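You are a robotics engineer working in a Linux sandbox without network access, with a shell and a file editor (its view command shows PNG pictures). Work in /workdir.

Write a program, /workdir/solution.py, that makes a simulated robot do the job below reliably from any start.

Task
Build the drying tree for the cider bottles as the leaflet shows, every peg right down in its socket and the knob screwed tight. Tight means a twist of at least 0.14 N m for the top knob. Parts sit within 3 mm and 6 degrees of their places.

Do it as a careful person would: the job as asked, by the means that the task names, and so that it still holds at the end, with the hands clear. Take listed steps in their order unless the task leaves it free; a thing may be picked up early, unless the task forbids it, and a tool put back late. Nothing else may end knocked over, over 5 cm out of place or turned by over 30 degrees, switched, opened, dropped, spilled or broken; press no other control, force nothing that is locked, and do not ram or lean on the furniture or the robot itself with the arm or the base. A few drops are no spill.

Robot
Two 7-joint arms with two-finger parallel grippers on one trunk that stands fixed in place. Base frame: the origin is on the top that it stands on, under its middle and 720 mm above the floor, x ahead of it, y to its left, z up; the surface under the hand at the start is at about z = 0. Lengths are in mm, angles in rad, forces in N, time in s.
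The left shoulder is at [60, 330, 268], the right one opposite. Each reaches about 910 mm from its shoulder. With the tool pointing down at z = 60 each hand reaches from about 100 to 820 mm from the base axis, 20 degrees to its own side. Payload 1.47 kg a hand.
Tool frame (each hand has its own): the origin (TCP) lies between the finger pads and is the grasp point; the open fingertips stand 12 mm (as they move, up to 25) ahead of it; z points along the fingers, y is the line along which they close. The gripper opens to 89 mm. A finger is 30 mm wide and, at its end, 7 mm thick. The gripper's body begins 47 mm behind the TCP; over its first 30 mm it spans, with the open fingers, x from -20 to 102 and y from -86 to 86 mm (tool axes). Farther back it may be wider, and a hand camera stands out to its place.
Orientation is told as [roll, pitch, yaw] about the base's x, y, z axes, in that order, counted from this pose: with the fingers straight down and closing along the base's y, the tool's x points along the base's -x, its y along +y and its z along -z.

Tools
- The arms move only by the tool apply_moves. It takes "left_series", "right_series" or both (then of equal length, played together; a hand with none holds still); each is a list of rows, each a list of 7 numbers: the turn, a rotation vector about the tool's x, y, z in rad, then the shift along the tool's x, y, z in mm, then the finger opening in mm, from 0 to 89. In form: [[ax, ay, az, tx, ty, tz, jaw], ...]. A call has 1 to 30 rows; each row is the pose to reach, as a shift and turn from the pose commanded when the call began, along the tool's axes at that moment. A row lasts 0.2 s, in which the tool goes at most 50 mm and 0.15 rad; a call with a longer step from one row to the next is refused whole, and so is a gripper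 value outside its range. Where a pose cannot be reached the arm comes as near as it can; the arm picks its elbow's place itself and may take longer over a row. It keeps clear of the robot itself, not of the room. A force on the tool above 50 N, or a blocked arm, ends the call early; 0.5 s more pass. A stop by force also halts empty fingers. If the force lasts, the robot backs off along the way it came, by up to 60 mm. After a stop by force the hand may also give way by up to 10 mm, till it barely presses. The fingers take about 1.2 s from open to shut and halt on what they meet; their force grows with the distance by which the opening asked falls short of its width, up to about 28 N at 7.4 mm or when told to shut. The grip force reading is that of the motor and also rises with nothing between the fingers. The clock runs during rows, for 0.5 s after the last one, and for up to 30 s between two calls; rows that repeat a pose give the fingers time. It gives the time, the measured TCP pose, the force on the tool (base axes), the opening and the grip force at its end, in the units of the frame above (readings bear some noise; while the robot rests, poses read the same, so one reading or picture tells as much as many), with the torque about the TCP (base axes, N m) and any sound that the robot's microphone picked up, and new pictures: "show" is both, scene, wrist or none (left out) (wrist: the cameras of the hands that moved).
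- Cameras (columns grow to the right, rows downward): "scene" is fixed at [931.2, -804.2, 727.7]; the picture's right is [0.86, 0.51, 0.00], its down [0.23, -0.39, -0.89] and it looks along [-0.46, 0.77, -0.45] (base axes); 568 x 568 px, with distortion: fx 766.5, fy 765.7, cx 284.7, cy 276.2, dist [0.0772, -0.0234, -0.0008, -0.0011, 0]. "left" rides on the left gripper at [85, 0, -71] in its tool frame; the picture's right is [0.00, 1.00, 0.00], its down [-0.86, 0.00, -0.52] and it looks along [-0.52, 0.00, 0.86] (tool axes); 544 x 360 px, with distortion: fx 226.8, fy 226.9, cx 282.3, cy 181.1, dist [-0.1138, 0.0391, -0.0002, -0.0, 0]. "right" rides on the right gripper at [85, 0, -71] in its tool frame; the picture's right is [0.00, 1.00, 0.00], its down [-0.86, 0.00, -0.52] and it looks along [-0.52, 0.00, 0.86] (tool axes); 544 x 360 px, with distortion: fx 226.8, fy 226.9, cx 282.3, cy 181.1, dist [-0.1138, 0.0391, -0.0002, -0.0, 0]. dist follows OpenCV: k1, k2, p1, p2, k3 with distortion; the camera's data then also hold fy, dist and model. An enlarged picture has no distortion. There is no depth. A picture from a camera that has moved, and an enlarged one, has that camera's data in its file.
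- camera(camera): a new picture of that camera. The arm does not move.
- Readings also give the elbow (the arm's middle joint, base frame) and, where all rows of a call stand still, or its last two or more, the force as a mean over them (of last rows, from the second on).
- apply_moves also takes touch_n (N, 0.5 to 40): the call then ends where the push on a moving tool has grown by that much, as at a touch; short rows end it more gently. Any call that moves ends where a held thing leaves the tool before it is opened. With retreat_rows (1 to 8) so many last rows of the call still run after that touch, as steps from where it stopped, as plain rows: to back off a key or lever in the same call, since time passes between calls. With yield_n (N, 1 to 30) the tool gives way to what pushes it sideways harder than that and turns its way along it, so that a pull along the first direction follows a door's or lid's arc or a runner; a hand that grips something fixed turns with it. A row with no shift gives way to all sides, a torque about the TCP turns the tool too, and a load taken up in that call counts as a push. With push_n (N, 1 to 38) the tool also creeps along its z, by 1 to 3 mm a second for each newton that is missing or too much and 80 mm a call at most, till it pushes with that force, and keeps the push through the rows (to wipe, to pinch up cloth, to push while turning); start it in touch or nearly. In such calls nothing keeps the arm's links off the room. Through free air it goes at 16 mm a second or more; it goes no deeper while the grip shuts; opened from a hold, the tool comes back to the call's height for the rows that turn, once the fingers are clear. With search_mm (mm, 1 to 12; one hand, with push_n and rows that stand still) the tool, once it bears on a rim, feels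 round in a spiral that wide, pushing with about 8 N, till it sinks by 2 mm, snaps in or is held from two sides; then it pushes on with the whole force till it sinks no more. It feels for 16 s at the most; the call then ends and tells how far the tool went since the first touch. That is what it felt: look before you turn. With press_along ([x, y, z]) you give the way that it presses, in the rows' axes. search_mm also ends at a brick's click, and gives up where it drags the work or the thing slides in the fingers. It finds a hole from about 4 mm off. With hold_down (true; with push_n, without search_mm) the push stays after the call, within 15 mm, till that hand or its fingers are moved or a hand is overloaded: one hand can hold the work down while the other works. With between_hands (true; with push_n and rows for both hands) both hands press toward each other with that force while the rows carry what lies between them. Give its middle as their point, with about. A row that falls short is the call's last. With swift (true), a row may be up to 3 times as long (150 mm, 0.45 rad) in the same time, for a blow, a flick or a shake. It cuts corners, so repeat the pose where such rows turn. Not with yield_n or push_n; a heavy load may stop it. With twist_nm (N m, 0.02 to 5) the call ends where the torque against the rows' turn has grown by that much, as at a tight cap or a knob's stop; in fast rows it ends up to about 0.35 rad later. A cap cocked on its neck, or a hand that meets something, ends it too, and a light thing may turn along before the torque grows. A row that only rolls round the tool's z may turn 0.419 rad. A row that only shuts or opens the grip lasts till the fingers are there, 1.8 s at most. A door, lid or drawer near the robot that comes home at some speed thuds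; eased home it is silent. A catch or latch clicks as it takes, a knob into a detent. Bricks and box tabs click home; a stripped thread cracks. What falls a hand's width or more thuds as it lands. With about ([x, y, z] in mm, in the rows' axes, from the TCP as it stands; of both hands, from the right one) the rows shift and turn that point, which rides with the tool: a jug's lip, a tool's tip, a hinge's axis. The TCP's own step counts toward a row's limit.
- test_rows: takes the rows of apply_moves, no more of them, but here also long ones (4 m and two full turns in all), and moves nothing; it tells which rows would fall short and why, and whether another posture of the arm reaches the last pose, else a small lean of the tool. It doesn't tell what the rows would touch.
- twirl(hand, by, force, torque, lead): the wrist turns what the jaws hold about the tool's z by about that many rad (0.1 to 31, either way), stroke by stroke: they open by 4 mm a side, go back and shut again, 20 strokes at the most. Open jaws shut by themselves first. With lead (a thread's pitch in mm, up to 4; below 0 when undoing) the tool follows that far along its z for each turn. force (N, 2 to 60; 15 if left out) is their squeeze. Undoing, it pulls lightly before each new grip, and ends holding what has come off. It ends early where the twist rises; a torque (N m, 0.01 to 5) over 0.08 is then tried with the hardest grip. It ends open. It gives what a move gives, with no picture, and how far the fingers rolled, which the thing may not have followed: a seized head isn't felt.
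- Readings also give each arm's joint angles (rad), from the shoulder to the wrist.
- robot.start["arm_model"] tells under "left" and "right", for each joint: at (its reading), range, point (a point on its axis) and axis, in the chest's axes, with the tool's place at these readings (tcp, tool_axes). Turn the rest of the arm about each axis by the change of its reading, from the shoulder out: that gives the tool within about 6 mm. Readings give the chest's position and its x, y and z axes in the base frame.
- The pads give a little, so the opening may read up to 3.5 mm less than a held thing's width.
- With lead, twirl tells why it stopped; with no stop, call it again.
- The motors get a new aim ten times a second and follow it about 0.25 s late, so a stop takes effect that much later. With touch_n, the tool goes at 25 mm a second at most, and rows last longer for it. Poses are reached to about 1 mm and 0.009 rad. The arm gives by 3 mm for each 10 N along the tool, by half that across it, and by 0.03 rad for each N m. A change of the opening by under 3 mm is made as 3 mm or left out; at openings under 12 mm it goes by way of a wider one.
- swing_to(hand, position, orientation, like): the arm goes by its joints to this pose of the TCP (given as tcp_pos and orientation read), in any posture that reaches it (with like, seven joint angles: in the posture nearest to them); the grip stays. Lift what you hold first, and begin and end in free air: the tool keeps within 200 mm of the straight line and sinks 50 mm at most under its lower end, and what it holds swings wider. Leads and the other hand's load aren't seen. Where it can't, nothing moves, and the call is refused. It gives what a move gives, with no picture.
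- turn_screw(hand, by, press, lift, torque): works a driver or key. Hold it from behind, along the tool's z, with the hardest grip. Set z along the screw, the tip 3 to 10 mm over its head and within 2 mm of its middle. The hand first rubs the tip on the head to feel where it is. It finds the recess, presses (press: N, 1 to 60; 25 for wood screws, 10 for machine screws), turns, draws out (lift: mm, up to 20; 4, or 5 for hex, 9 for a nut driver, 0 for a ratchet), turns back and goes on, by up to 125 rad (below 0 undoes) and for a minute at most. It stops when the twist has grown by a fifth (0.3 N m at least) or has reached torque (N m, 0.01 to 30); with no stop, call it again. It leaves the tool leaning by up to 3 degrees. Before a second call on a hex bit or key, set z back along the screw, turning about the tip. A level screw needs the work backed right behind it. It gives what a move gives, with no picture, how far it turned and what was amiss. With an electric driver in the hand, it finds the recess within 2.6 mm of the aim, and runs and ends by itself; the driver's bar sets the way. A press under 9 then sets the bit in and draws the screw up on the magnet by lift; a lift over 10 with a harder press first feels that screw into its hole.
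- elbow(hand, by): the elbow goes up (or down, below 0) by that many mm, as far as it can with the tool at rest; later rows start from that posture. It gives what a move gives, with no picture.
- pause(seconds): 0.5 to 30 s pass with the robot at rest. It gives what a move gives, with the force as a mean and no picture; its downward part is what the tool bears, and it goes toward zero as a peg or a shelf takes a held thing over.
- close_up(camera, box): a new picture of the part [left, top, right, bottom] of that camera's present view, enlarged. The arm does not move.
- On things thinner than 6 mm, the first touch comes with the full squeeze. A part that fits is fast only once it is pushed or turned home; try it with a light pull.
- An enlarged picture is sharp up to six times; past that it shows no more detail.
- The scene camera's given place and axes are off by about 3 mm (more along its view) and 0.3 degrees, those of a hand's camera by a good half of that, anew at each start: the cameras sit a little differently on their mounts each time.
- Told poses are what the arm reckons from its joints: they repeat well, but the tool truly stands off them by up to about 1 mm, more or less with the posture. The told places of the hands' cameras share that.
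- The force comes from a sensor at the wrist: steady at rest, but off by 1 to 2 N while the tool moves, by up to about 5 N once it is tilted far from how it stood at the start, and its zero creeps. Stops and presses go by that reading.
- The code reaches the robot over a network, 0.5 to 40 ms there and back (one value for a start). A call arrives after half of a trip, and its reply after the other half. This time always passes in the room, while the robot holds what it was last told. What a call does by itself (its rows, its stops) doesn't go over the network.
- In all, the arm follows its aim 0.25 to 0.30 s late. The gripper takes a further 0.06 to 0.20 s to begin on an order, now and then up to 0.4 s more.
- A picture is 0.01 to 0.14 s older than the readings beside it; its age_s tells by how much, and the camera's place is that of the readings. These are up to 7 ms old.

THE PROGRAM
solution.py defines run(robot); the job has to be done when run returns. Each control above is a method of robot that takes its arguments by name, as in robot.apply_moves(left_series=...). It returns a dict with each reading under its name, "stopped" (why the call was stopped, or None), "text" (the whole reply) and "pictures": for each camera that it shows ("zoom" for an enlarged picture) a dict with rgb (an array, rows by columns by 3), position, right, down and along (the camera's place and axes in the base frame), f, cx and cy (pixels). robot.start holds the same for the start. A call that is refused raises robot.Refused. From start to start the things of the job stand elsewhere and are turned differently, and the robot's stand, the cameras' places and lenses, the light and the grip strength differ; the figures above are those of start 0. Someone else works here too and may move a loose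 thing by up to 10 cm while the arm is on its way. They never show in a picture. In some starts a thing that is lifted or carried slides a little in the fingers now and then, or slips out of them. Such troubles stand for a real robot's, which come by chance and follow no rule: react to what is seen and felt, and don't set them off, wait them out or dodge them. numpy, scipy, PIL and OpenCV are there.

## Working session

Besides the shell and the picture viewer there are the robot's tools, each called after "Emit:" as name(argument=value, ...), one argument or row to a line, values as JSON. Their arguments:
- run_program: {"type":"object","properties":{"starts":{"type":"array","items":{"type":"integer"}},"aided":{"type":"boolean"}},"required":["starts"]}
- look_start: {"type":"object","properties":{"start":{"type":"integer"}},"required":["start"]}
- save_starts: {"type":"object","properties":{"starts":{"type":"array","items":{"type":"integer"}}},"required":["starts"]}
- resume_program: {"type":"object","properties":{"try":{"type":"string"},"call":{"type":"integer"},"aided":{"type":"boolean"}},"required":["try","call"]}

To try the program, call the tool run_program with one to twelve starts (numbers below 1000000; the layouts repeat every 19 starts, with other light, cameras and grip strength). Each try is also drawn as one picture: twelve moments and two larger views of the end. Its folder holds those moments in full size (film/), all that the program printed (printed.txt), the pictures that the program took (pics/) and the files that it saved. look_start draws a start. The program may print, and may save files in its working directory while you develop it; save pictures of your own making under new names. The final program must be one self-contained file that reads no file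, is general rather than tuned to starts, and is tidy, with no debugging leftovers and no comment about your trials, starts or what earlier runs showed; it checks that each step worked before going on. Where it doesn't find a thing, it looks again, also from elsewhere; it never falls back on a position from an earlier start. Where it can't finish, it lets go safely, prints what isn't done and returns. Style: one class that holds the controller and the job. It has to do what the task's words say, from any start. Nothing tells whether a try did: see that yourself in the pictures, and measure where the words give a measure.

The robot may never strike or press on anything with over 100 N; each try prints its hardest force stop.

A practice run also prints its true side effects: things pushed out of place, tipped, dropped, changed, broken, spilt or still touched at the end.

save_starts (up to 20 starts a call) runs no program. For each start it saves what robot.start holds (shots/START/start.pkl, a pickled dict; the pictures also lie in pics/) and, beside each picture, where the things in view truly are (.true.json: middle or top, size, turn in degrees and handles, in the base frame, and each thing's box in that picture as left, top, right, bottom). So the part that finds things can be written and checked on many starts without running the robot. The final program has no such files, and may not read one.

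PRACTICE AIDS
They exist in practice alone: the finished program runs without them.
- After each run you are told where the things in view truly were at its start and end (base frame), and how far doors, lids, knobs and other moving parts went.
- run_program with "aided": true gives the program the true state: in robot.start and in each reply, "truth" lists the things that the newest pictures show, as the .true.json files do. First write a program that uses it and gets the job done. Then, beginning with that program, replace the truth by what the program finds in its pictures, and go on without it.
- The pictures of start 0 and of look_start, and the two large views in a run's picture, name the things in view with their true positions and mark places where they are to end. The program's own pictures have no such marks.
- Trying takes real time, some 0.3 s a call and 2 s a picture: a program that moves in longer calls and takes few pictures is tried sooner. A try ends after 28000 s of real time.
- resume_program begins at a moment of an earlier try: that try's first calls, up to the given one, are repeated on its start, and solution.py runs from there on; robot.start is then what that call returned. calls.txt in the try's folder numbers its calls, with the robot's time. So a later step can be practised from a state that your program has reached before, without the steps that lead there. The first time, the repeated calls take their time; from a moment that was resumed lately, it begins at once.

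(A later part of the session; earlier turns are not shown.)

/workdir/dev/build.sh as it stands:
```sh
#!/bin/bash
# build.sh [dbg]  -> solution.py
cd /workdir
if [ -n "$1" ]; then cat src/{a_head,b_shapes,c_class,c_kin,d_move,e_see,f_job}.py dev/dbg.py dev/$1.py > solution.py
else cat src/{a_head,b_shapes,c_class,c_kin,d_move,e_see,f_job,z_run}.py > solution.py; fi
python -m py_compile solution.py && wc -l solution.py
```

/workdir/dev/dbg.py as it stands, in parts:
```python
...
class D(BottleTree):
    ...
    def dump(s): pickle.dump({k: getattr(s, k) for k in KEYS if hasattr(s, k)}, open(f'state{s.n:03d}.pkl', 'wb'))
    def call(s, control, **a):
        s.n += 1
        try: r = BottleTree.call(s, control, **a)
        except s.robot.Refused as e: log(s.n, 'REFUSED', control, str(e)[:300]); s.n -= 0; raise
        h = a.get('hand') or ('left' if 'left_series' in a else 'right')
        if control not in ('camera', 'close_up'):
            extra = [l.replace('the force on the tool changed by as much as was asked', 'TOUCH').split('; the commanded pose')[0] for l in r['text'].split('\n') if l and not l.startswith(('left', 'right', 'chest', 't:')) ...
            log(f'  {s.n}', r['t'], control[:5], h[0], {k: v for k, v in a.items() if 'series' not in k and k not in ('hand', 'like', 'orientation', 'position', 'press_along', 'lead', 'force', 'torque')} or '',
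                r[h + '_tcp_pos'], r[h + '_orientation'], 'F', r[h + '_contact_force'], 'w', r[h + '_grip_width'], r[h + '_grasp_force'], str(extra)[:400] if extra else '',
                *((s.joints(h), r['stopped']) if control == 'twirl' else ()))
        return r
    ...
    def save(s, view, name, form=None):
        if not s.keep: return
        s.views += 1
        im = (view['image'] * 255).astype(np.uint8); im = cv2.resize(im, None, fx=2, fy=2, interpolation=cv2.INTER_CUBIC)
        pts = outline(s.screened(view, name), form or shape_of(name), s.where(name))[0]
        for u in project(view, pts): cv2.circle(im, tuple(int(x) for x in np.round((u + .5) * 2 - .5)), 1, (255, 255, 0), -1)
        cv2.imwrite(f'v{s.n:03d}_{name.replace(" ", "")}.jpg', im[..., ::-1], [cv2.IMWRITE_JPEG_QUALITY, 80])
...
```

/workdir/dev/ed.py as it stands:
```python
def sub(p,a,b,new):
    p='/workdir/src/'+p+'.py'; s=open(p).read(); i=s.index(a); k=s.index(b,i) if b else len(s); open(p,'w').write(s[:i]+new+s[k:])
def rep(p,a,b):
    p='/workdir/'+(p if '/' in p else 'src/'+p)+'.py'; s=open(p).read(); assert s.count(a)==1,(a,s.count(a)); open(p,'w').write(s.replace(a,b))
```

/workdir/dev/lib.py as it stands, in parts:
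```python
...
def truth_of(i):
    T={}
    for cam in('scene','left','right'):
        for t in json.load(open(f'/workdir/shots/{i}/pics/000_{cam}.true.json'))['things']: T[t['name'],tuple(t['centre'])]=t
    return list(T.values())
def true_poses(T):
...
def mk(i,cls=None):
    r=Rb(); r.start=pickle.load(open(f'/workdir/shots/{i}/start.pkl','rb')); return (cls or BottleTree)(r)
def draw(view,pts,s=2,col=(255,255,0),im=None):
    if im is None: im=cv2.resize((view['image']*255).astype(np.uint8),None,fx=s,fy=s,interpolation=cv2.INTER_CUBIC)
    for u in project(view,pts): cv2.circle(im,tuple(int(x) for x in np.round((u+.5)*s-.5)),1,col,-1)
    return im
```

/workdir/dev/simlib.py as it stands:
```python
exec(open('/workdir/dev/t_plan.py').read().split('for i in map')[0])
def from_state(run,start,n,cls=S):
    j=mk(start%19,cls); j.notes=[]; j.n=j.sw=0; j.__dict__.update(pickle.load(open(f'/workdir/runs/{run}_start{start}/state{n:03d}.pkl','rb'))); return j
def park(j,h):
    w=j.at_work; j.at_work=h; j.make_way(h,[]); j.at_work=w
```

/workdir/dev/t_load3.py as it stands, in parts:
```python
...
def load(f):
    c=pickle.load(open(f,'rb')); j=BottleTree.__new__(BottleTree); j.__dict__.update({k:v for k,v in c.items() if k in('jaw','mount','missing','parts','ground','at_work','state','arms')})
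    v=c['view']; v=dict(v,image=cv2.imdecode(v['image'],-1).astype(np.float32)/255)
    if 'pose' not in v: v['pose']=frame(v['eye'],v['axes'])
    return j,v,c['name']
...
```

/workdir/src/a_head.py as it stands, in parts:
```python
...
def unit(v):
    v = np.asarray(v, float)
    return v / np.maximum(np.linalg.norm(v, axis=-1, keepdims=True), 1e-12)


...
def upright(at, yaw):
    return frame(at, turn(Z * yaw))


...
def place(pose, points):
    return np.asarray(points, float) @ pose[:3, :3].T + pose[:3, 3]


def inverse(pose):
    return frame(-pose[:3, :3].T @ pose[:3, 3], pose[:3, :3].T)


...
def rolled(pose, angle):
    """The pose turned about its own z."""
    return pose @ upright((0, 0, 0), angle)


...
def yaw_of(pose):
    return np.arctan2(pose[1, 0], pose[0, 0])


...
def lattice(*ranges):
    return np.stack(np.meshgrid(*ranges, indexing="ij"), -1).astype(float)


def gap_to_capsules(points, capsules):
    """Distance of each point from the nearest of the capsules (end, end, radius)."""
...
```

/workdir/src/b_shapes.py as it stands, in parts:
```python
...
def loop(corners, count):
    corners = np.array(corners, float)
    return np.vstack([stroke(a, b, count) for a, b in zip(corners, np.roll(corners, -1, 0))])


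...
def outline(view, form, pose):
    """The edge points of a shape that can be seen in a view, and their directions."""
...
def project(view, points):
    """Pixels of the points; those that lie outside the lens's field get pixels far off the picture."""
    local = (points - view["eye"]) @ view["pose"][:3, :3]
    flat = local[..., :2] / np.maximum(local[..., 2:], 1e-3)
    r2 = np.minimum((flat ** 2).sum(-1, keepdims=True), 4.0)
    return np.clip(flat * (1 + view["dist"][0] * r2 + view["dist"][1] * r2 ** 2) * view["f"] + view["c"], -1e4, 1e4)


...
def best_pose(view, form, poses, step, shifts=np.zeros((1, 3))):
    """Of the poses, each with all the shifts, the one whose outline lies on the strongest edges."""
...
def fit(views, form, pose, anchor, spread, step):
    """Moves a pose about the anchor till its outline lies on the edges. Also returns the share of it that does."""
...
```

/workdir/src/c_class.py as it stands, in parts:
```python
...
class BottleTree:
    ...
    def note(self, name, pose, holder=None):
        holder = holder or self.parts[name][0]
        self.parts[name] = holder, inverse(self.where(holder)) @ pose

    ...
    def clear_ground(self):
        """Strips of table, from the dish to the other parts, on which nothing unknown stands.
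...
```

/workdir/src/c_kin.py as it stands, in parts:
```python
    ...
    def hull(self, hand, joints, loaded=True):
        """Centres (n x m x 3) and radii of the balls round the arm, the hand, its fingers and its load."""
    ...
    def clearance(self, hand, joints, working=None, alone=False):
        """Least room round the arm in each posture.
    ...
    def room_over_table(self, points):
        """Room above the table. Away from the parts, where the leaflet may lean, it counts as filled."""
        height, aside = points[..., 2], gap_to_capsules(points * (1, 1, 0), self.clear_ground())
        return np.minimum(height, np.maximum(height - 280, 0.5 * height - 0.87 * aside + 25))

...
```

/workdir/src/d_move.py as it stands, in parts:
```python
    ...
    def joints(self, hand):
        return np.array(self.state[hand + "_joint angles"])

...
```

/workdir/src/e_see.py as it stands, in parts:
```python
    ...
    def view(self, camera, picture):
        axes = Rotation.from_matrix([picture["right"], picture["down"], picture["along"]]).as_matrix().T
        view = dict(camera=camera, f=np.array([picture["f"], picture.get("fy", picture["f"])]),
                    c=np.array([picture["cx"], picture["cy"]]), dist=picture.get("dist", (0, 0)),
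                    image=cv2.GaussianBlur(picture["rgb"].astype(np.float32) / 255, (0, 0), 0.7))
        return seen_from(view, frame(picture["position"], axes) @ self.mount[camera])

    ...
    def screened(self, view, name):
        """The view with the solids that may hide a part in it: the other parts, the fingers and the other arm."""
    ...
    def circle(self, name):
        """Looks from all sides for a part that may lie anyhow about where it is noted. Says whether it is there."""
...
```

```bash
cd /workdir && exec 2>&1; python - <<'EOF'
from PIL import Image
a=[Image.open(p).convert('RGB').resize((700,700)) for p in ('runs/030_start133/film/09_593s.png','runs/030_start146/film/'+sorted(__import__('os').listdir('runs/030_start146/film'))[9])]
im=Image.new('RGB',(1400,700)); [im.paste(x,(700*i,0)) for i,x in enumerate(a)]; im.save('tmp/m.png')
EOF
grep -n -E '^ *(27[5-9]|28[0-9]) ' runs/030_start146/log.txt | cut -c1-250; grep -n FAIL runs/030_start146/log.txt | cut -c1-200; python -c "
import json
for i in (0,13):
    for t in json.load(open(f'/workdir/shots/{i}/pics/000_scene.true.json'))['things']:
        if t['name']!='bottle peg': print(i,{k:t[k] for k in t if k in('name','centre','size','yaw')})
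"
```

```text
402:  275 600.9 apply l {'touch_n': 6} [251.8, 533.8, 110.3] [0.007, -0.3, -2.17] F [-0.6, -0.2, 0.6] w 36.3 0.1 
403:  276 602.5 apply l  [251.8, 533.8, 110.4] [0.007, -0.3, -2.17] F [-0.7, -0.2, 0.7] w 12.0 27.1 
404:  277 603.9 apply l  [251.2, 533.7, 145.8] [0.007, -0.3, -2.17] F [-0.5, -0.3, 0.3] w 12.0 26.6 
405:  278 605.4 apply l  [251.0, 533.7, 251.1] [0.007, -0.3, -2.17] F [-0.8, 0.1, 0.6] w 12.0 26.7 
406:278 t=605.4 bring left peg 3 green
407:  279 606.7 swing l  [250.5, 533.9, 371.1] [0.007, -0.299, -2.17] F [-0.6, 0.0, 0.3] w 12.0 27.3 
408:  280 610.5 swing l  [146.8, 290.3, 328.5] [-0.297, 0.234, 2.621] F [-0.6, 2.5, -1.1] w 12.0 26.9 ['the left upper arm leant on something, up to 13 N']
410:  281 611.5 apply l  [146.7, 290.4, 328.6] [-0.297, 0.234, 2.621] F [-0.5, 2.6, -1.1] w 12.0 26.4 
411:  282 load peg 3  shares [0.89 0.89] slid [0.09 0.51 0.11] [-0.1   0.09  0.03] err [-0.76 -0.2  -0.26] yaw  tilt 35.1/35
412:  282 measure green True share 0.86 [256.93 289.81 166.12] yaw -67.9 moved [-0.53 -0.18  0.81] err [-0.07 -1.2   0.62] yaw 0.1 tilt 0.0/0
413:  283 613.1 apply l  [148.0, 305.6, 329.3] [-0.298, 0.225, 2.488] F [-0.5, 2.4, -1.2] w 12.0 27.4 
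414:  284 load peg 3  shares [0.89 0.89] slid [-0.03 -0.02 -0.17] [ 0.01  0.14 -0.  ] err [-1.   -0.2   0.47] yaw  tilt 34.8/34
415:  284 measure green True share 0.83 [256.96 289.69 166.26] yaw -67.8 moved [ 0.03 -0.12  0.13] err [-0.03 -1.31  0.76] yaw 0.2 tilt 0.0/0
416:  285 614.5 apply l  [148.1, 305.7, 303.8] [-0.297, 0.234, 2.489] F [-0.7, 2.3, -0.7] w 12.0 26.7 
417:285 t=614.5 push_down left 16
418:  286 619.9 apply l {'touch_n': 16} [170.0, 301.7, 273.6] [-0.295, 0.235, 2.492] F [-1.8, 2.7, 0.1] w 12.0 26.9 ['stopped in row 24 (left hand): TOUCH']
420:286 t=619.9 release left peg 3 green
421:  287 621.3 apply l  [169.5, 302.2, 272.7] [-0.297, 0.227, 2.492] F [-0.7, 2.4, -0.9] w 35.7 0.1 
422:  288 622.6 apply l  [139.9, 293.4, 352.3] [-0.297, 0.227, 2.49] F [-0.6, 2.4, -1.0] w 35.7 0.0 
423:  289 measure green True share 0.89 [256.86 289.94 165.36] yaw -65.3 moved [-0.1   0.24 -0.9 ] err [-1.11 -1.   -0.14] yaw -0.3 tilt 0.1/0
424:  289 sits True share 0.80 err [-0.03 -2.07  0.6 ] yaw  tilt 35.0/35
425:289 t=622.6 put_peg green
426:289 t=622.6 fetch peg 2 left 0.0
141:99 FAIL in bring: the right hand did not get through (out of reach)
142:99 FAIL in put_peg: the right hand did not get through (out of reach)
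0 {'name': 'drip dish', 'centre': [292.0, 221.0, 35.0], 'size': [248.0, 248.0, 70.0], 'yaw': 170.0}
0 {'name': 'red tier', 'centre': [390.0, -150.0, 68.0], 'size': [108.0, 96.0, 135.0], 'yaw': 82.0}
0 {'name': 'green tier', 'centre': [291.0, 670.0, 63.0], 'size': [108.0, 96.0, 125.0], 'yaw': -170.0}
0 {'name': 'top knob', 'centre': [439.0, 601.0, 18.0], 'size': [38.0, 38.0, 36.0], 'yaw': 54.0}
13 {'name': 'drip dish', 'centre': [257.0, 291.0, 35.0], 'size': [248.0, 248.0, 70.0], 'yaw': -90.0}
13 {'name': 'red tier', 'centre': [464.0, 33.0, 68.0], 'size': [108.0, 96.0, 135.0], 'yaw': 18.0}
13 {'name': 'green tier', 'centre': [483.0, 465.0, 63.0], 'size': [108.0, 96.0, 125.0], 'yaw': 91.0}
13 {'name': 'top knob', 'centre': [464.0, 570.0, 18.0], 'size': [38.0, 38.0, 36.0], 'yaw': 101.0}
```

View /workdir/tmp/m.png

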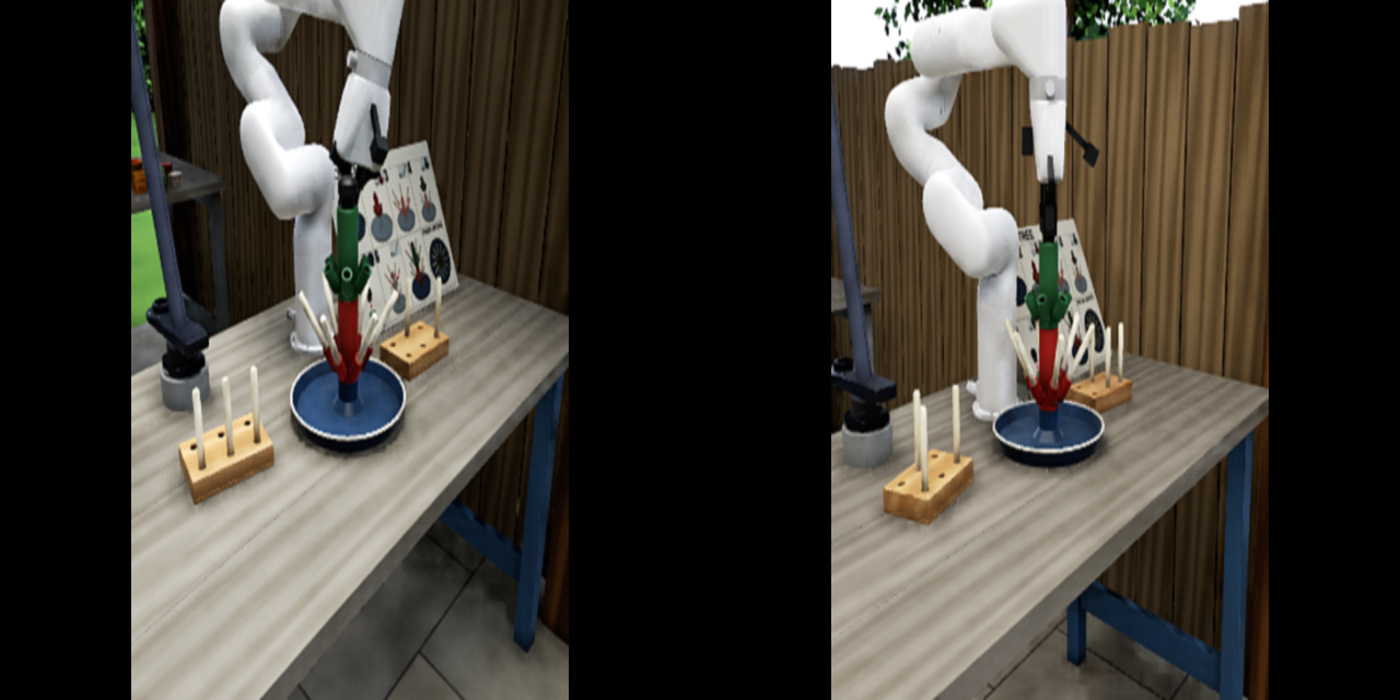

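```bash
cd /workdir && exec 2>&1; python - <<'EOF'
exec(open('dev/ed.py').read())
rep('dev/dbg',"*((s.joints(h), r['stopped']) if control == 'twirl' else ()))","*((s.joints(h), r['stopped']) if control == 'twirl' else (s.joints(h),) if control == 'swing_to' or extra else ()))")
EOF
cat > dev/peek.py <<'EOF'
def run(robot):
    print(robot.start['left_joint angles'], robot.start['left_elbow'], robot.start['left_tcp_pos'])
    robot.camera(camera='scene'); robot.close_up(camera='scene', box=[0, 0, 400, 400])
EOF
dev/build.sh peek
```

```text
1627 solution.py
```

Emit:
resume_program(
  try="030_start133",
  call=311,
  aided=true,
)

```text
start 133: the program ran to its end; ended at 631 s after 2 calls; force stops 0; side effects: tree peg11 is still touched; picture: runs/031_start133/film.png
truly, at the start (base frame, mm): drip dish middle [292.0, 221.0, 35.0], turned 170.0 degrees; red tier middle [390.0, -150.0, 68.0], turned 82.0 degrees; green tier middle [291.0, 669.0, 63.0], turned -170.0 degrees; bottle peg middle [239.0, -95.0, 66.0], turned 77.0 degrees; bottle peg middle [251.0, -45.0, 66.0], turned 77.0 degrees; bottle peg middle [263.0, 6.0, 66.0], turned 77.0 degrees; bottle peg middle [188.0, -83.0, 66.0], turned 77.0 degrees; bottle peg middle [200.0, -33.0, 66.0], turned 77.0 degrees; bottle peg middle [212.0, 18.0, 66.0], turned 77.0 degrees; bottle peg middle [313.0, 405.0, 66.0], turned 87.0 degrees; bottle peg middle [316.0, 457.0, 66.0], turned 87.0 degrees; bottle peg middle [318.0, 509.0, 66.0], turned 87.0 degrees; bottle peg middle [261.0, 408.0, 66.0], turned 87.0 degrees; bottle peg middle [264.0, 460.0, 66.0], turned 87.0 degrees; bottle peg middle [267.0, 512.0, 66.0], turned 87.0 degrees; top knob middle [440.0, 601.0, 18.0],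 turned 54.0 degrees
truly, at the end (base frame, mm): drip dish middle [292.0, 221.0, 35.0], turned 170.0 degrees; red tier middle [292.0, 221.0, 118.0], turned 107.0 degrees; green tier middle [292.0, 222.0, 228.0], turned 134.0 degrees; bottle peg middle [239.0, -95.0, 66.0], turned 77.0 degrees; bottle peg middle [251.0, -44.0, 66.0], turned 77.0 degrees; bottle peg middle [263.0, 6.0, 66.0], turned 77.0 degrees; bottle peg middle [336.0, 269.0, 121.0], turned 162.0 degrees; bottle peg middle [248.0, 174.0, 121.0], turned 45.0 degrees; bottle peg middle [355.0, 207.0, 121.0], turned -166.0 degrees; bottle peg middle [247.0, 268.0, 236.0], turned 68.0 degrees; bottle peg middle [311.0, 159.0, 121.0], turned 17.0 degrees; bottle peg middle [318.0, 509.0, 66.0], turned 87.0 degrees; bottle peg middle [229.0, 235.0, 121.0], turned -126.0 degrees; bottle peg middle [274.0, 159.0, 236.0], turned -16.0 degrees; bottle peg middle [273.0, 283.0, 121.0], turned 72.0 degrees; top knob middle [292.0, 222.0, 298.0], turned -44.0 degrees
[1.089, -0.344, 0.017, 2.29, -0.4, 1.639, -0.169] [35.9, 372.9, 562.0] [267.3, 134.5, 271.5]
```

```bash
cd /workdir && exec 2>&1; grep -n -E ' (61[0-9]|62[0-9])\.[0-9] s' runs/030_start133/calls.txt | head -20; grep -c REFUSED runs/030_start133/log.txt; grep REFUSED runs/030_start133/log.txt | cut -c1-250; tail -3 runs/030_start133/calls.txt; cat runs/030_start133/printed.txt | cut -c1-200;  grep -E ' (60[4-9]|61[0-3])\.[0-9] s' runs/030_start146/calls.txt
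```

```text
302:302 610.4 s apply_moves
303:303 611.9 s apply_moves
304:304 614.0 s swing_to
305:305 617.4 s swing_to
306:306 618.9 s swing_to
307:307 620.7 s swing_to
308:308 621.6 s apply_moves
309:309 621.6 s close_up
310:310 623.0 s apply_moves
311:311 628.3 s apply_moves
312:312 629.7 s apply_moves
5
73 REFUSED swing_to it found no way there; nothing moved
74 REFUSED swing_to it found no way there; nothing moved
76 REFUSED swing_to it found no way there; nothing moved
79 REFUSED swing_to it found no way there; nothing moved
80 REFUSED swing_to it found no way there; nothing moved
425 785.2 s close_up
426 785.5 s close_up
427 788.0 s swing_to
Setback: the green is not where it was
Setback: the left arm was stopped (stopped (left hand): the arm was blocked (upper arm on something outside); the commanded pose is now the measured one)
The tree is built.
calls 432 t 788.0 cpu 77
277 605.4 s apply_moves
278 606.7 s swing_to
279 610.5 s swing_to
280 611.5 s apply_moves
281 611.5 s close_up
282 613.1 s apply_moves
283 613.1 s close_up
```

Emit:
resume_program(
  try="030_start133",
  call=306,
  aided=true,
)

```text
start 133: the program ran to its end; ended at 621 s after 2 calls; force stops 0; side effects: tree peg11 is still touched; tree leaflet is still touched; picture: runs/032_start133/film.png
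truly, at the start (base frame, mm): drip dish middle [292.0, 221.0, 35.0], turned 170.0 degrees; red tier middle [390.0, -150.0, 68.0], turned 82.0 degrees; green tier middle [291.0, 669.0, 63.0], turned -170.0 degrees; bottle peg middle [239.0, -95.0, 66.0], turned 77.0 degrees; bottle peg middle [251.0, -45.0, 66.0], turned 77.0 degrees; bottle peg middle [263.0, 6.0, 66.0], turned 77.0 degrees; bottle peg middle [188.0, -83.0, 66.0], turned 77.0 degrees; bottle peg middle [200.0, -33.0, 66.0], turned 77.0 degrees; bottle peg middle [212.0, 18.0, 66.0], turned 77.0 degrees; bottle peg middle [313.0, 405.0, 66.0], turned 87.0 degrees; bottle peg middle [316.0, 457.0, 66.0], turned 87.0 degrees; bottle peg middle [318.0, 509.0, 66.0], turned 87.0 degrees; bottle peg middle [261.0, 408.0, 66.0], turned 87.0 degrees; bottle peg middle [264.0, 460.0, 66.0], turned 87.0 degrees; bottle peg middle [267.0, 512.0, 66.0], turned 87.0 degrees; top knob middle [440.0, 601.0, 18.0], turned 54.0 degrees
truly, at the end (base frame, mm): drip dish middle [292.0, 221.0, 35.0], turned 170.0 degrees; red tier middle [292.0, 221.0, 118.0], turned 107.0 degrees; green tier middle [292.0, 221.0, 228.0], turned 133.0 degrees; bottle peg middle [239.0, -95.0, 66.0], turned 77.0 degrees; bottle peg middle [251.0, -44.0, 66.0], turned 77.0 degrees; bottle peg middle [263.0, 6.0, 66.0], turned 77.0 degrees; bottle peg middle [336.0, 268.0, 121.0], turned 162.0 degrees; bottle peg middle [248.0, 174.0, 121.0], turned 45.0 degrees; bottle peg middle [355.0, 206.0, 121.0], turned -166.0 degrees; bottle peg middle [248.0, 268.0, 236.0], turned 67.0 degrees; bottle peg middle [311.0, 159.0, 121.0], turned 17.0 degrees; bottle peg middle [318.0, 509.0, 66.0], turned 87.0 degrees; bottle peg middle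 [229.0, 235.0, 121.0], turned -126.0 degrees; bottle peg middle [217.0, 161.0, 377.0], turned -41.0 degrees; bottle peg middle [273.0, 283.0, 121.0], turned 72.0 degrees; top knob middle [292.0, 221.0, 298.0], turned -45.0 degrees
[1.864, -0.939, -0.061, 2.334, -0.686, 1.939, -0.014] [121.9, 525.9, 483.0] [190.8, 155.8, 411.9]
```

```bash
cd /workdir && exec 2>&1; sed -n '/^  7[0-9] /p;/^7[0-9] /p;/^8[0-3] /p;/^  8[0-3] /p' runs/030_start133/log.txt | cut -c1-200
```

```text
  70 107.4 apply r  [260.1, 407.8, 146.6] [0.005, -0.6, 0.988] F [0.6, -0.2, -0.5] w 12.2 20.2 
  71 108.9 apply r  [259.3, 408.2, 251.1] [0.003, -0.6, 0.988] F [0.5, -0.2, -0.4] w 11.5 27.7 
71 t=108.9 bring right peg 1 red
  72 110.2 swing r  [266.3, 402.6, 403.7] [-0.033, -0.752, 1.11] F [0.3, -0.3, -0.4] w 11.5 27.9 
73 REFUSED swing_to it found no way there; nothing moved
74 REFUSED swing_to it found no way there; nothing moved
  75 111.8 swing r  [312.2, 364.4, 381.5] [0.414, -0.319, -0.068] F [0.8, -0.1, -0.4] w 11.5 28.1 
76 REFUSED swing_to it found no way there; nothing moved
  77 113.1 swing r  [315.7, 343.2, 375.3] [0.393, -0.089, -0.534] F [0.4, -0.1, -0.4] w 11.5 27.8 
  78 114.5 swing r  [307.6, 321.4, 372.0] [0.29, 0.062, -0.995] F [0.6, -0.2, -0.4] w 11.5 28.1 
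79 REFUSED swing_to it found no way there; nothing moved
80 REFUSED swing_to it found no way there; nothing moved
  81 115.7 swing r  [293.1, 299.2, 370.5] [0.154, 0.112, -1.47] F [0.2, 0.2, -0.4] w 11.5 27.7 
  82 116.9 swing r  [266.8, 277.3, 375.6] [0.056, 0.077, -1.922] F [0.6, 0.1, -0.4] w 11.5 27.7 
  83 118.6 swing r  [194.1, 230.7, 390.1] [0.071, -0.045, -2.735] F [0.3, -0.2, -0.4] w 11.5 27.8 
```

```bash
cd /workdir && exec 2>&1; ls runs/032_start133/pics | tail -6; OMP_NUM_THREADS=1 python - <<'EOF'
exec(open('/workdir/dev/simlib.py').read())
j=from_state('030',133,311)
q=np.array([1.864, -0.939, -0.061, 2.334, -0.686, 1.939, -0.014])
c,r=j.hull('left',q); L=j.arms['left']['link']
for i in range(len(L)): print(L[i],c[0,i],r[i],'room %.0f'%(j.room_over_table(c[0,i][None])[0]-r[i]), 'aside %.0f'%gap_to_capsules(c[0,i][None]*(1,1,0),j.clear_ground())[0])
print(j.clearance('left',q), j.arms['left']['point'], j.arms['left']['limits'])
import glob
from PIL import Image
f=sorted(glob.glob('runs/032_start133/pics/*_zoom.json'))[-1]
p=dict(json.load(open(f)),rgb=np.array(Image.open(f[:-4]+'png').convert('RGB'))); v=j.view('scene',p)
im=cv2.resize(p['rgb'],None,fx=2,fy=2,interpolation=cv2.INTER_CUBIC)
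for i in range(len(L)):
    u=project(v,c[0,i][None])[0]*2; cv2.circle(im,(int(u[0]),int(u[1])),int(2*r[i]*v['f'][0]/np.linalg.norm(c[0,i]-v['eye'])),(255,255,0),1)
Image.fromarray(im).save('tmp/m.png')
EOF
```

```text
353_scene.json
353_scene.png
354_zoom.json
354_zoom.png
0 [ 59.77 329.92   0.  ] 50.0 room -134 aside 126
0 [ 59.77 329.92  53.62] 50.0 room -108 aside 126
0 [ 59.77 329.92 107.24] 50.0 room -81 aside 126
0 [ 59.77 329.92 160.86] 50.0 room -54 aside 126
0 [ 59.77 329.92 214.48] 50.0 room -27 aside 126
0 [ 59.77 329.92 268.1 ] 50.0 room -0 aside 126
2 [  2.32 347.24 268.1 ] 52.0 room -54 aside 185
2 [ 22.81 415.16 320.01] 52.0 room -12 aside 179
3 [ 93.91 443.11 354.62] 54.0 room 52 aside 111
3 [110.98 499.71 397.88] 54.0 room 86 aside 97
3 [128.05 556.32 441.13] 54.0 room 117 aside 86
3 [ 69.04 539.7  486.18] 52.0 room 154 aside 140
3 [122.18 525.74 483.48] 52.0 room 151 aside 86
3 [175.31 511.79 480.77] 52.0 room 186 aside 32
4 [129.26 537.83 559.7 ] 50.0 room 230 aside 80
4 [113.73 476.52 570.86] 50.0 room 241 aside 91
4 [ 98.21 415.21 582.02] 50.0 room 252 aside 103
4 [ 82.68 353.91 593.18] 50.0 room 263 aside 117
4 [ 67.15 292.6  604.34] 50.0 room 274 aside 105
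5 [ 22.29 213.78 601.68] 50.0 room 272 aside 139
5 [ 70.61 207.93 636.77] 50.0 room 307 aside 91
[49.15] [[ 59.77 329.92 268.1 ]
 [ 59.77 329.92 268.1 ]
 [-19.39 217.39 526.8 ]
 [ 17.8  245.91 550.6 ]
 [283.51 469.51 602.7 ]
 [283.51 469.51 602.7 ]
 [340.19 520.04 505.7 ]] [[-3.05  3.05]
 [-2.02  2.06]
 [-3.05  3.05]
 [-0.05  3.16]
 [-3.05  3.05]
 [-1.66  3.11]
 [-3.05  3.05]]
```

View /workdir/tmp/m.png

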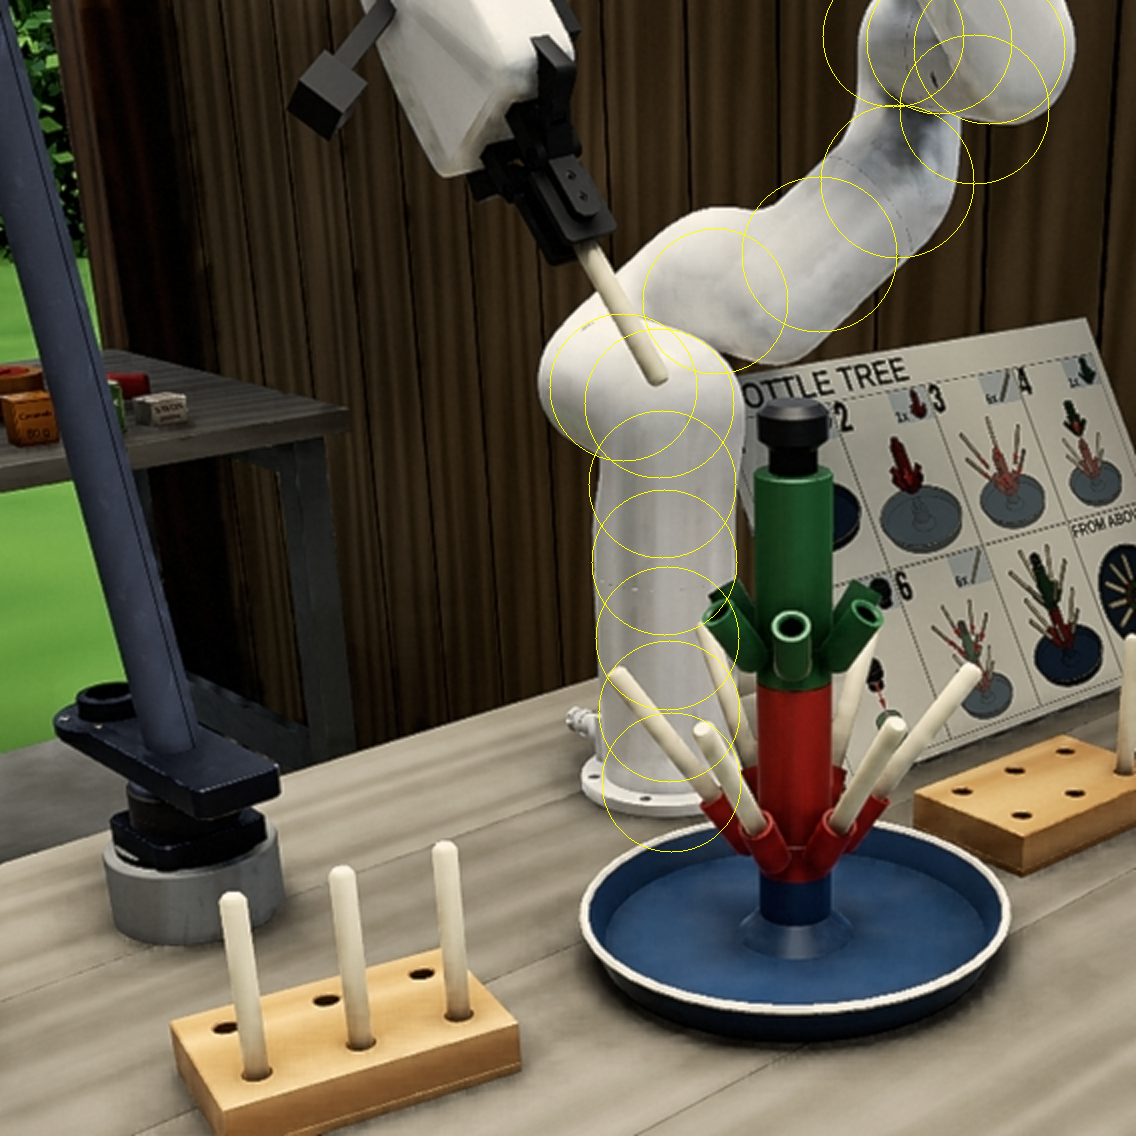

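```bash
cd /workdir && exec 2>&1; python - <<'EOF'
from PIL import Image, ImageDraw
import pickle
im=Image.new('RGB',(5*380,4*380))
for i in range(19):
    s=pickle.load(open(f'shots/{i}/start.pkl','rb')); a=Image.fromarray(s['pictures']['scene']['rgb']); 
    a=a.resize((380,380*a.size[1]//a.size[0])); ImageDraw.Draw(a).text((4,4),str(i),fill=(255,255,0)); im.paste(a,(380*(i%5),380*(i//5)))
im.save('tmp/m.png')
EOF
```

```text
(no output)
```

View /workdir/tmp/m.png

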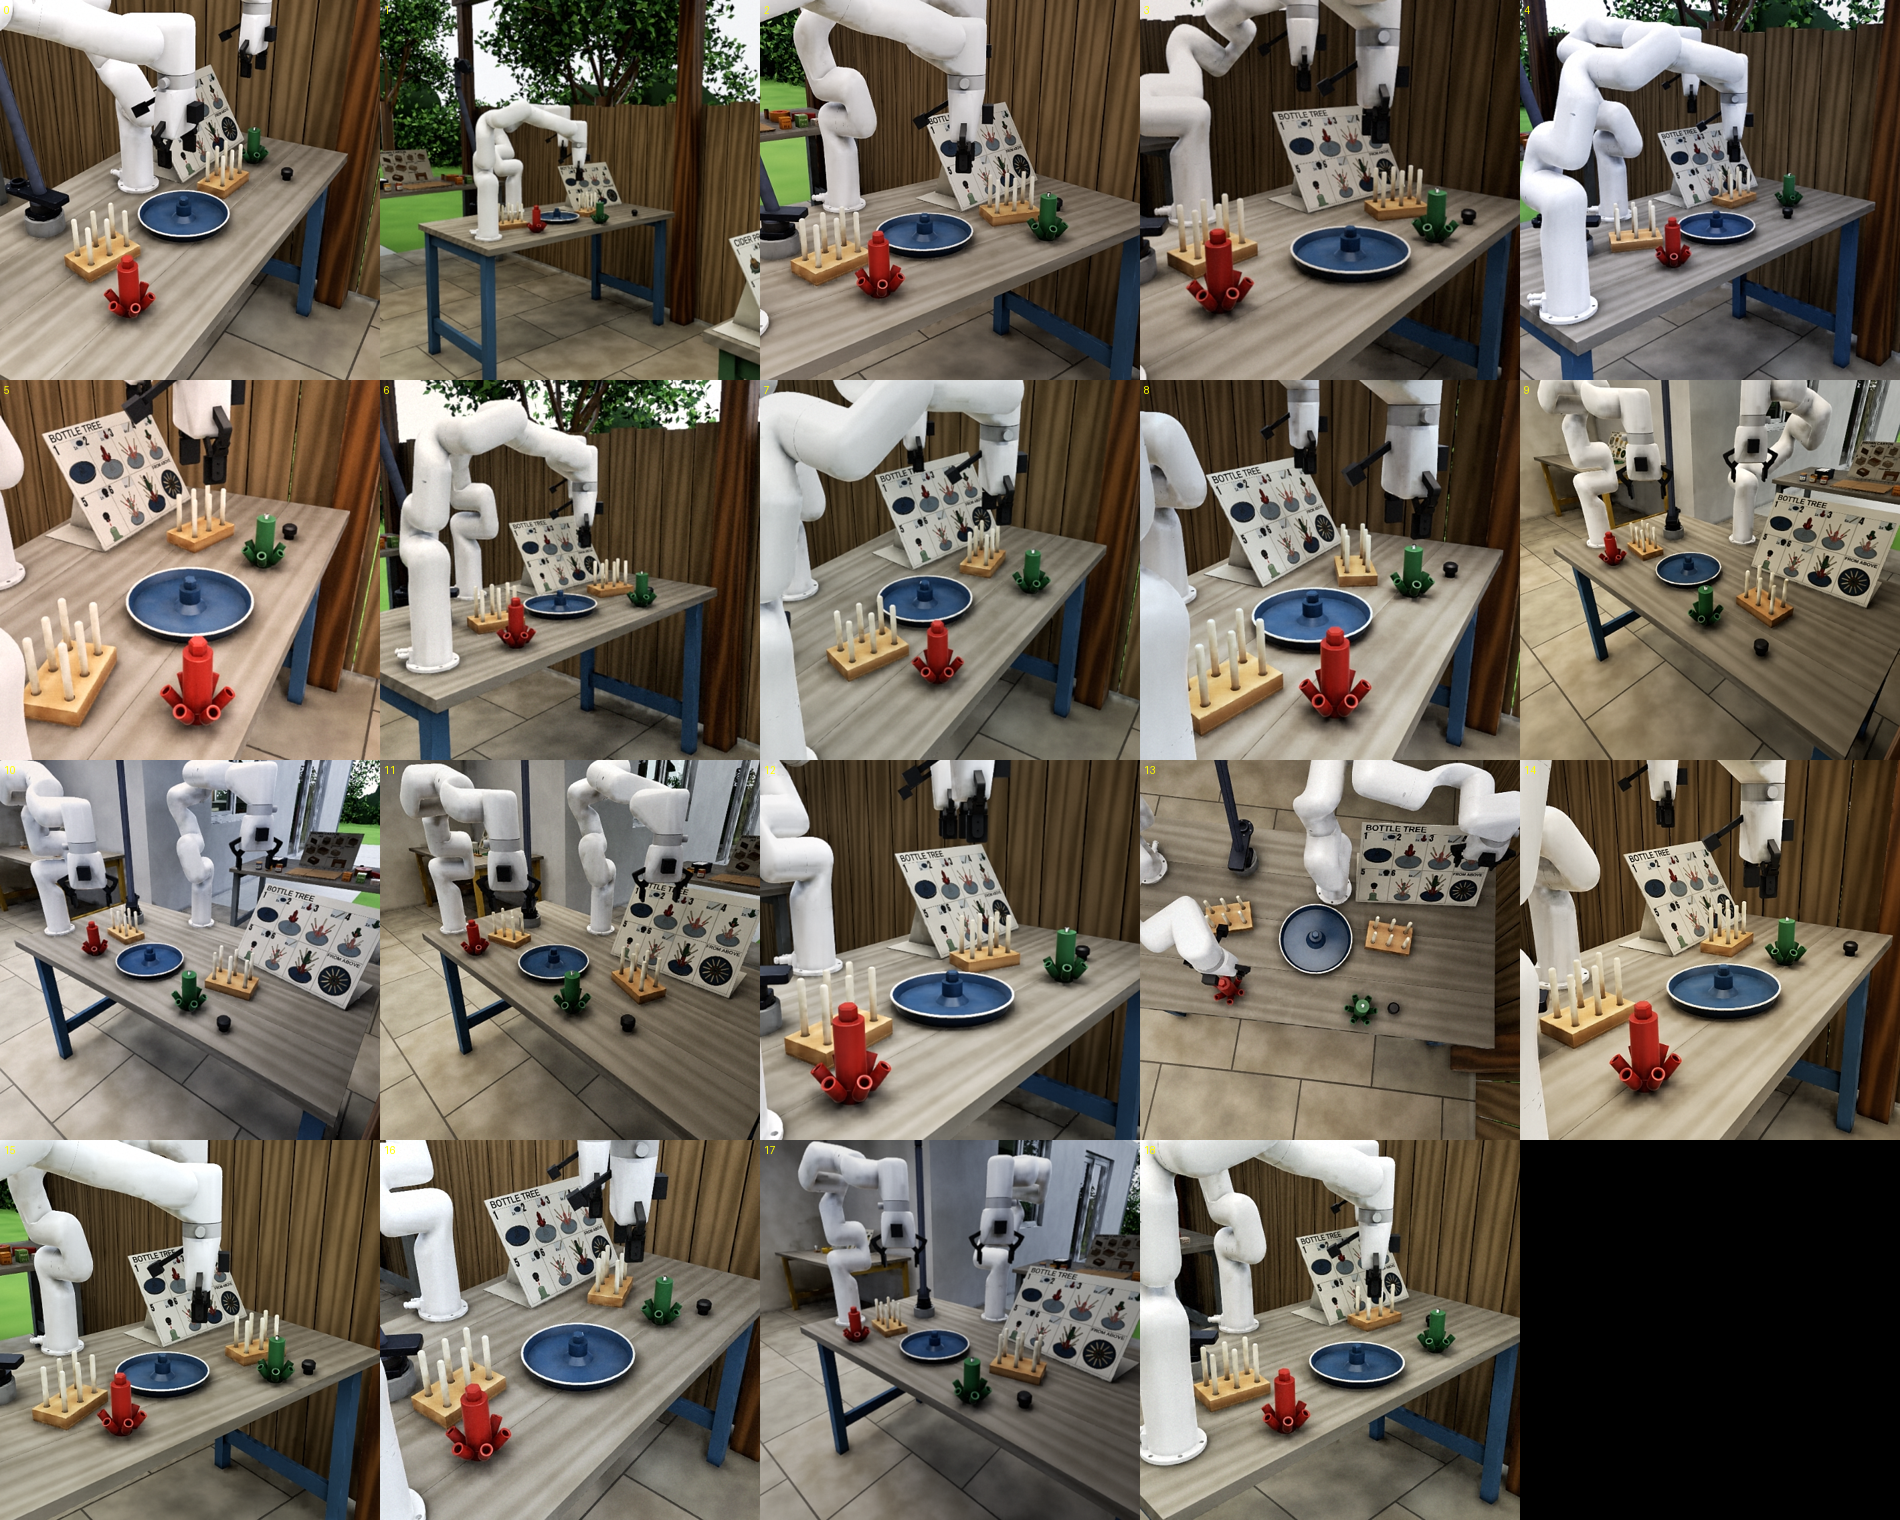

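```bash
cd /workdir && exec 2>&1; cat > dev/t_leaf.py <<'EOF'
exec(open('/workdir/dev/lib.py').read())
from PIL import Image
W,H,LEAN=420,300,np.radians(30)
def on_sheet(u,v): return np.array([-v*np.sin(LEAN),u,v*np.cos(LEAN)+1])
corners=[on_sheet(u,v) for u,v in((-W/2,0),(W/2,0),(W/2,H),(-W/2,H))]
LEAF=dict(edges=loop(corners,30),rods=[],solids=[(Z*-50,Z*-40,1)],size=210,period=0)
ims=[]; out={}
for i in range(19):
    j=mk(i); P=true_poses(truth_of(i))
    if len(P)<6: P=true_poses(pickle.load(open(f'tmp/truth{i}.pkl','rb')))
    for n,p in P.items(): j.note(n,p)
    a,b=P['rack 1'][:3,3],P['rack 0'][:3,3]
    if a[1]<b[1]: a,b=b,a
    along=unit(a-b); front=np.cross(along,Z); yaw=np.arctan2(front[1],front[0])
    v=j.screened(j.view('scene',j.robot.start['pictures']['scene']),None)
    base=upright(a-170*front+60*along,yaw); g=np.arange(-200,201,8.)
    t0=time.time()
    pose=best_pose(v,LEAF,[rolled(base,r) for r in np.arange(-.4,.41,.03)],8.,lattice(g,g,(0,)).reshape(-1,3))
    pose,share=fit([v],LEAF,pose,pose,(10,10,1,.002,.02,.05),8.)
    rel=inverse(upright(a,yaw))@pose; C=place(pose,corners); d=gap_to_capsules(np.array([[60,330,0.]]),[(C[2]*(1,1,0),C[3]*(1,1,0),0)])[0]
    print(i,'share %.2f'%share,'rel',rel[:2,3],'%.0f'%np.degrees(yaw_of(rel)),'yaw %.0f'%np.degrees(yaw_of(pose)),'top',C[3],C[2][:2],'col dist %.0f'%d,'%.1fs'%(time.time()-t0)); out[i]=pose
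    im=draw(v,outline(v,LEAF,pose)[0],1,(255,0,255)); ims.append(cv2.resize(im,(380,380)))
pickle.dump(out,open('tmp/leaf.pkl','wb'))
ims.append(ims[0]*0); Image.fromarray(np.vstack([np.hstack(ims[k:k+5]) for k in range(0,20,5)])).save('tmp/m.png')
EOF
OMP_NUM_THREADS=1 python dev/t_leaf.py
```

```text
0 share 0.71 rel [-142.55  169.25] 5 yaw -3 top [  8.11 442.57 259.83] [ 28.79 862.06] col dist 124 0.6s
1 share 0.85 rel [-11.28 105.99] 5 yaw -41 top [324.91 291.93 262.11] [602.49 607.13] col dist 268 0.7s
2 share 0.88 rel [-168.63  103.02] 14 yaw -34 top [279.76 394.43 260.48] [515.98 741.7 ] col dist 229 0.6s
3 share 0.81 rel [-169.54   11.  ] 5 yaw -54 top [266.38 469.87 266.21] [605.84 717.2 ] col dist 249 0.7s
4 share 0.85 rel [-105.71   64.57] -6 yaw -44 top [195.22 546.09 261.37] [486.32 848.84] col dist 255 0.7s
5 share 0.76 rel [-158.94   49.24] -9 yaw -50 top [210.71 489.93 260.21] [534.73 757.16] col dist 220 0.8s
6 share 0.87 rel [-183.89  -16.94] 4 yaw -42 top [203.63 406.36 263.95] [487.15 716.22] col dist 163 0.7s
7 share 0.74 rel [-149.73  105.54] -8 yaw -52 top [324.68 527.65 264.82] [655.85 785.97] col dist 330 0.7s
8 share 0.77 rel [-158.85   50.66] -6 yaw -48 top [179.74 441.03 260.87] [489.62 724.54] col dist 163 0.8s
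9 share 0.74 rel [-217.42   27.85] 3 yaw -41 top [212.66 434.7  265.13] [487.79 752.04] col dist 185 0.9s
10 share 0.79 rel [-171.54   92.69] -4 yaw -55 top [314.57 530.69 260.92] [657.33 773.41] col dist 324 0.9s
11 share 0.66 rel [-158.61   30.06] -2 yaw -38 top [174.36 445.78 264.62] [432.56 777.04] col dist 163 0.8s
12 share 0.76 rel [-123.91  217.95] -6 yaw -44 top [257.57 522.52 259.68] [547.93 825.99] col dist 276 0.9s
13 share 0.92 rel [-142.11   73.74] 5 yaw 4 top [-55.14 391.71 257.88] [-84.46 810.68] col dist 131 0.6s
14 share 0.69 rel [-138.49  123.79] -1 yaw -45 top [242.94 605.39 265.57] [538.77 903.52] col dist 331 0.9s
15 share 0.94 rel [-241.93    4.08] 12 yaw -38 top [241.4  436.7  259.35] [501.05 766.82] col dist 210 0.7s
16 share 0.94 rel [-110.79    3.39] -5 yaw -45 top [182.28 417.37 262.52] [479.74 713.88] col dist 150 0.8s
17 share 0.90 rel [-166.59   35.42] -15 yaw -56 top [198.17 430.17 268.57] [545.53 666.27] col dist 171 0.9s
18 share 0.94 rel [-69.68  86.44] -7 yaw -43 top [235.02 440.65 261.7 ] [523.57 745.83] col dist 207 0.8s
```

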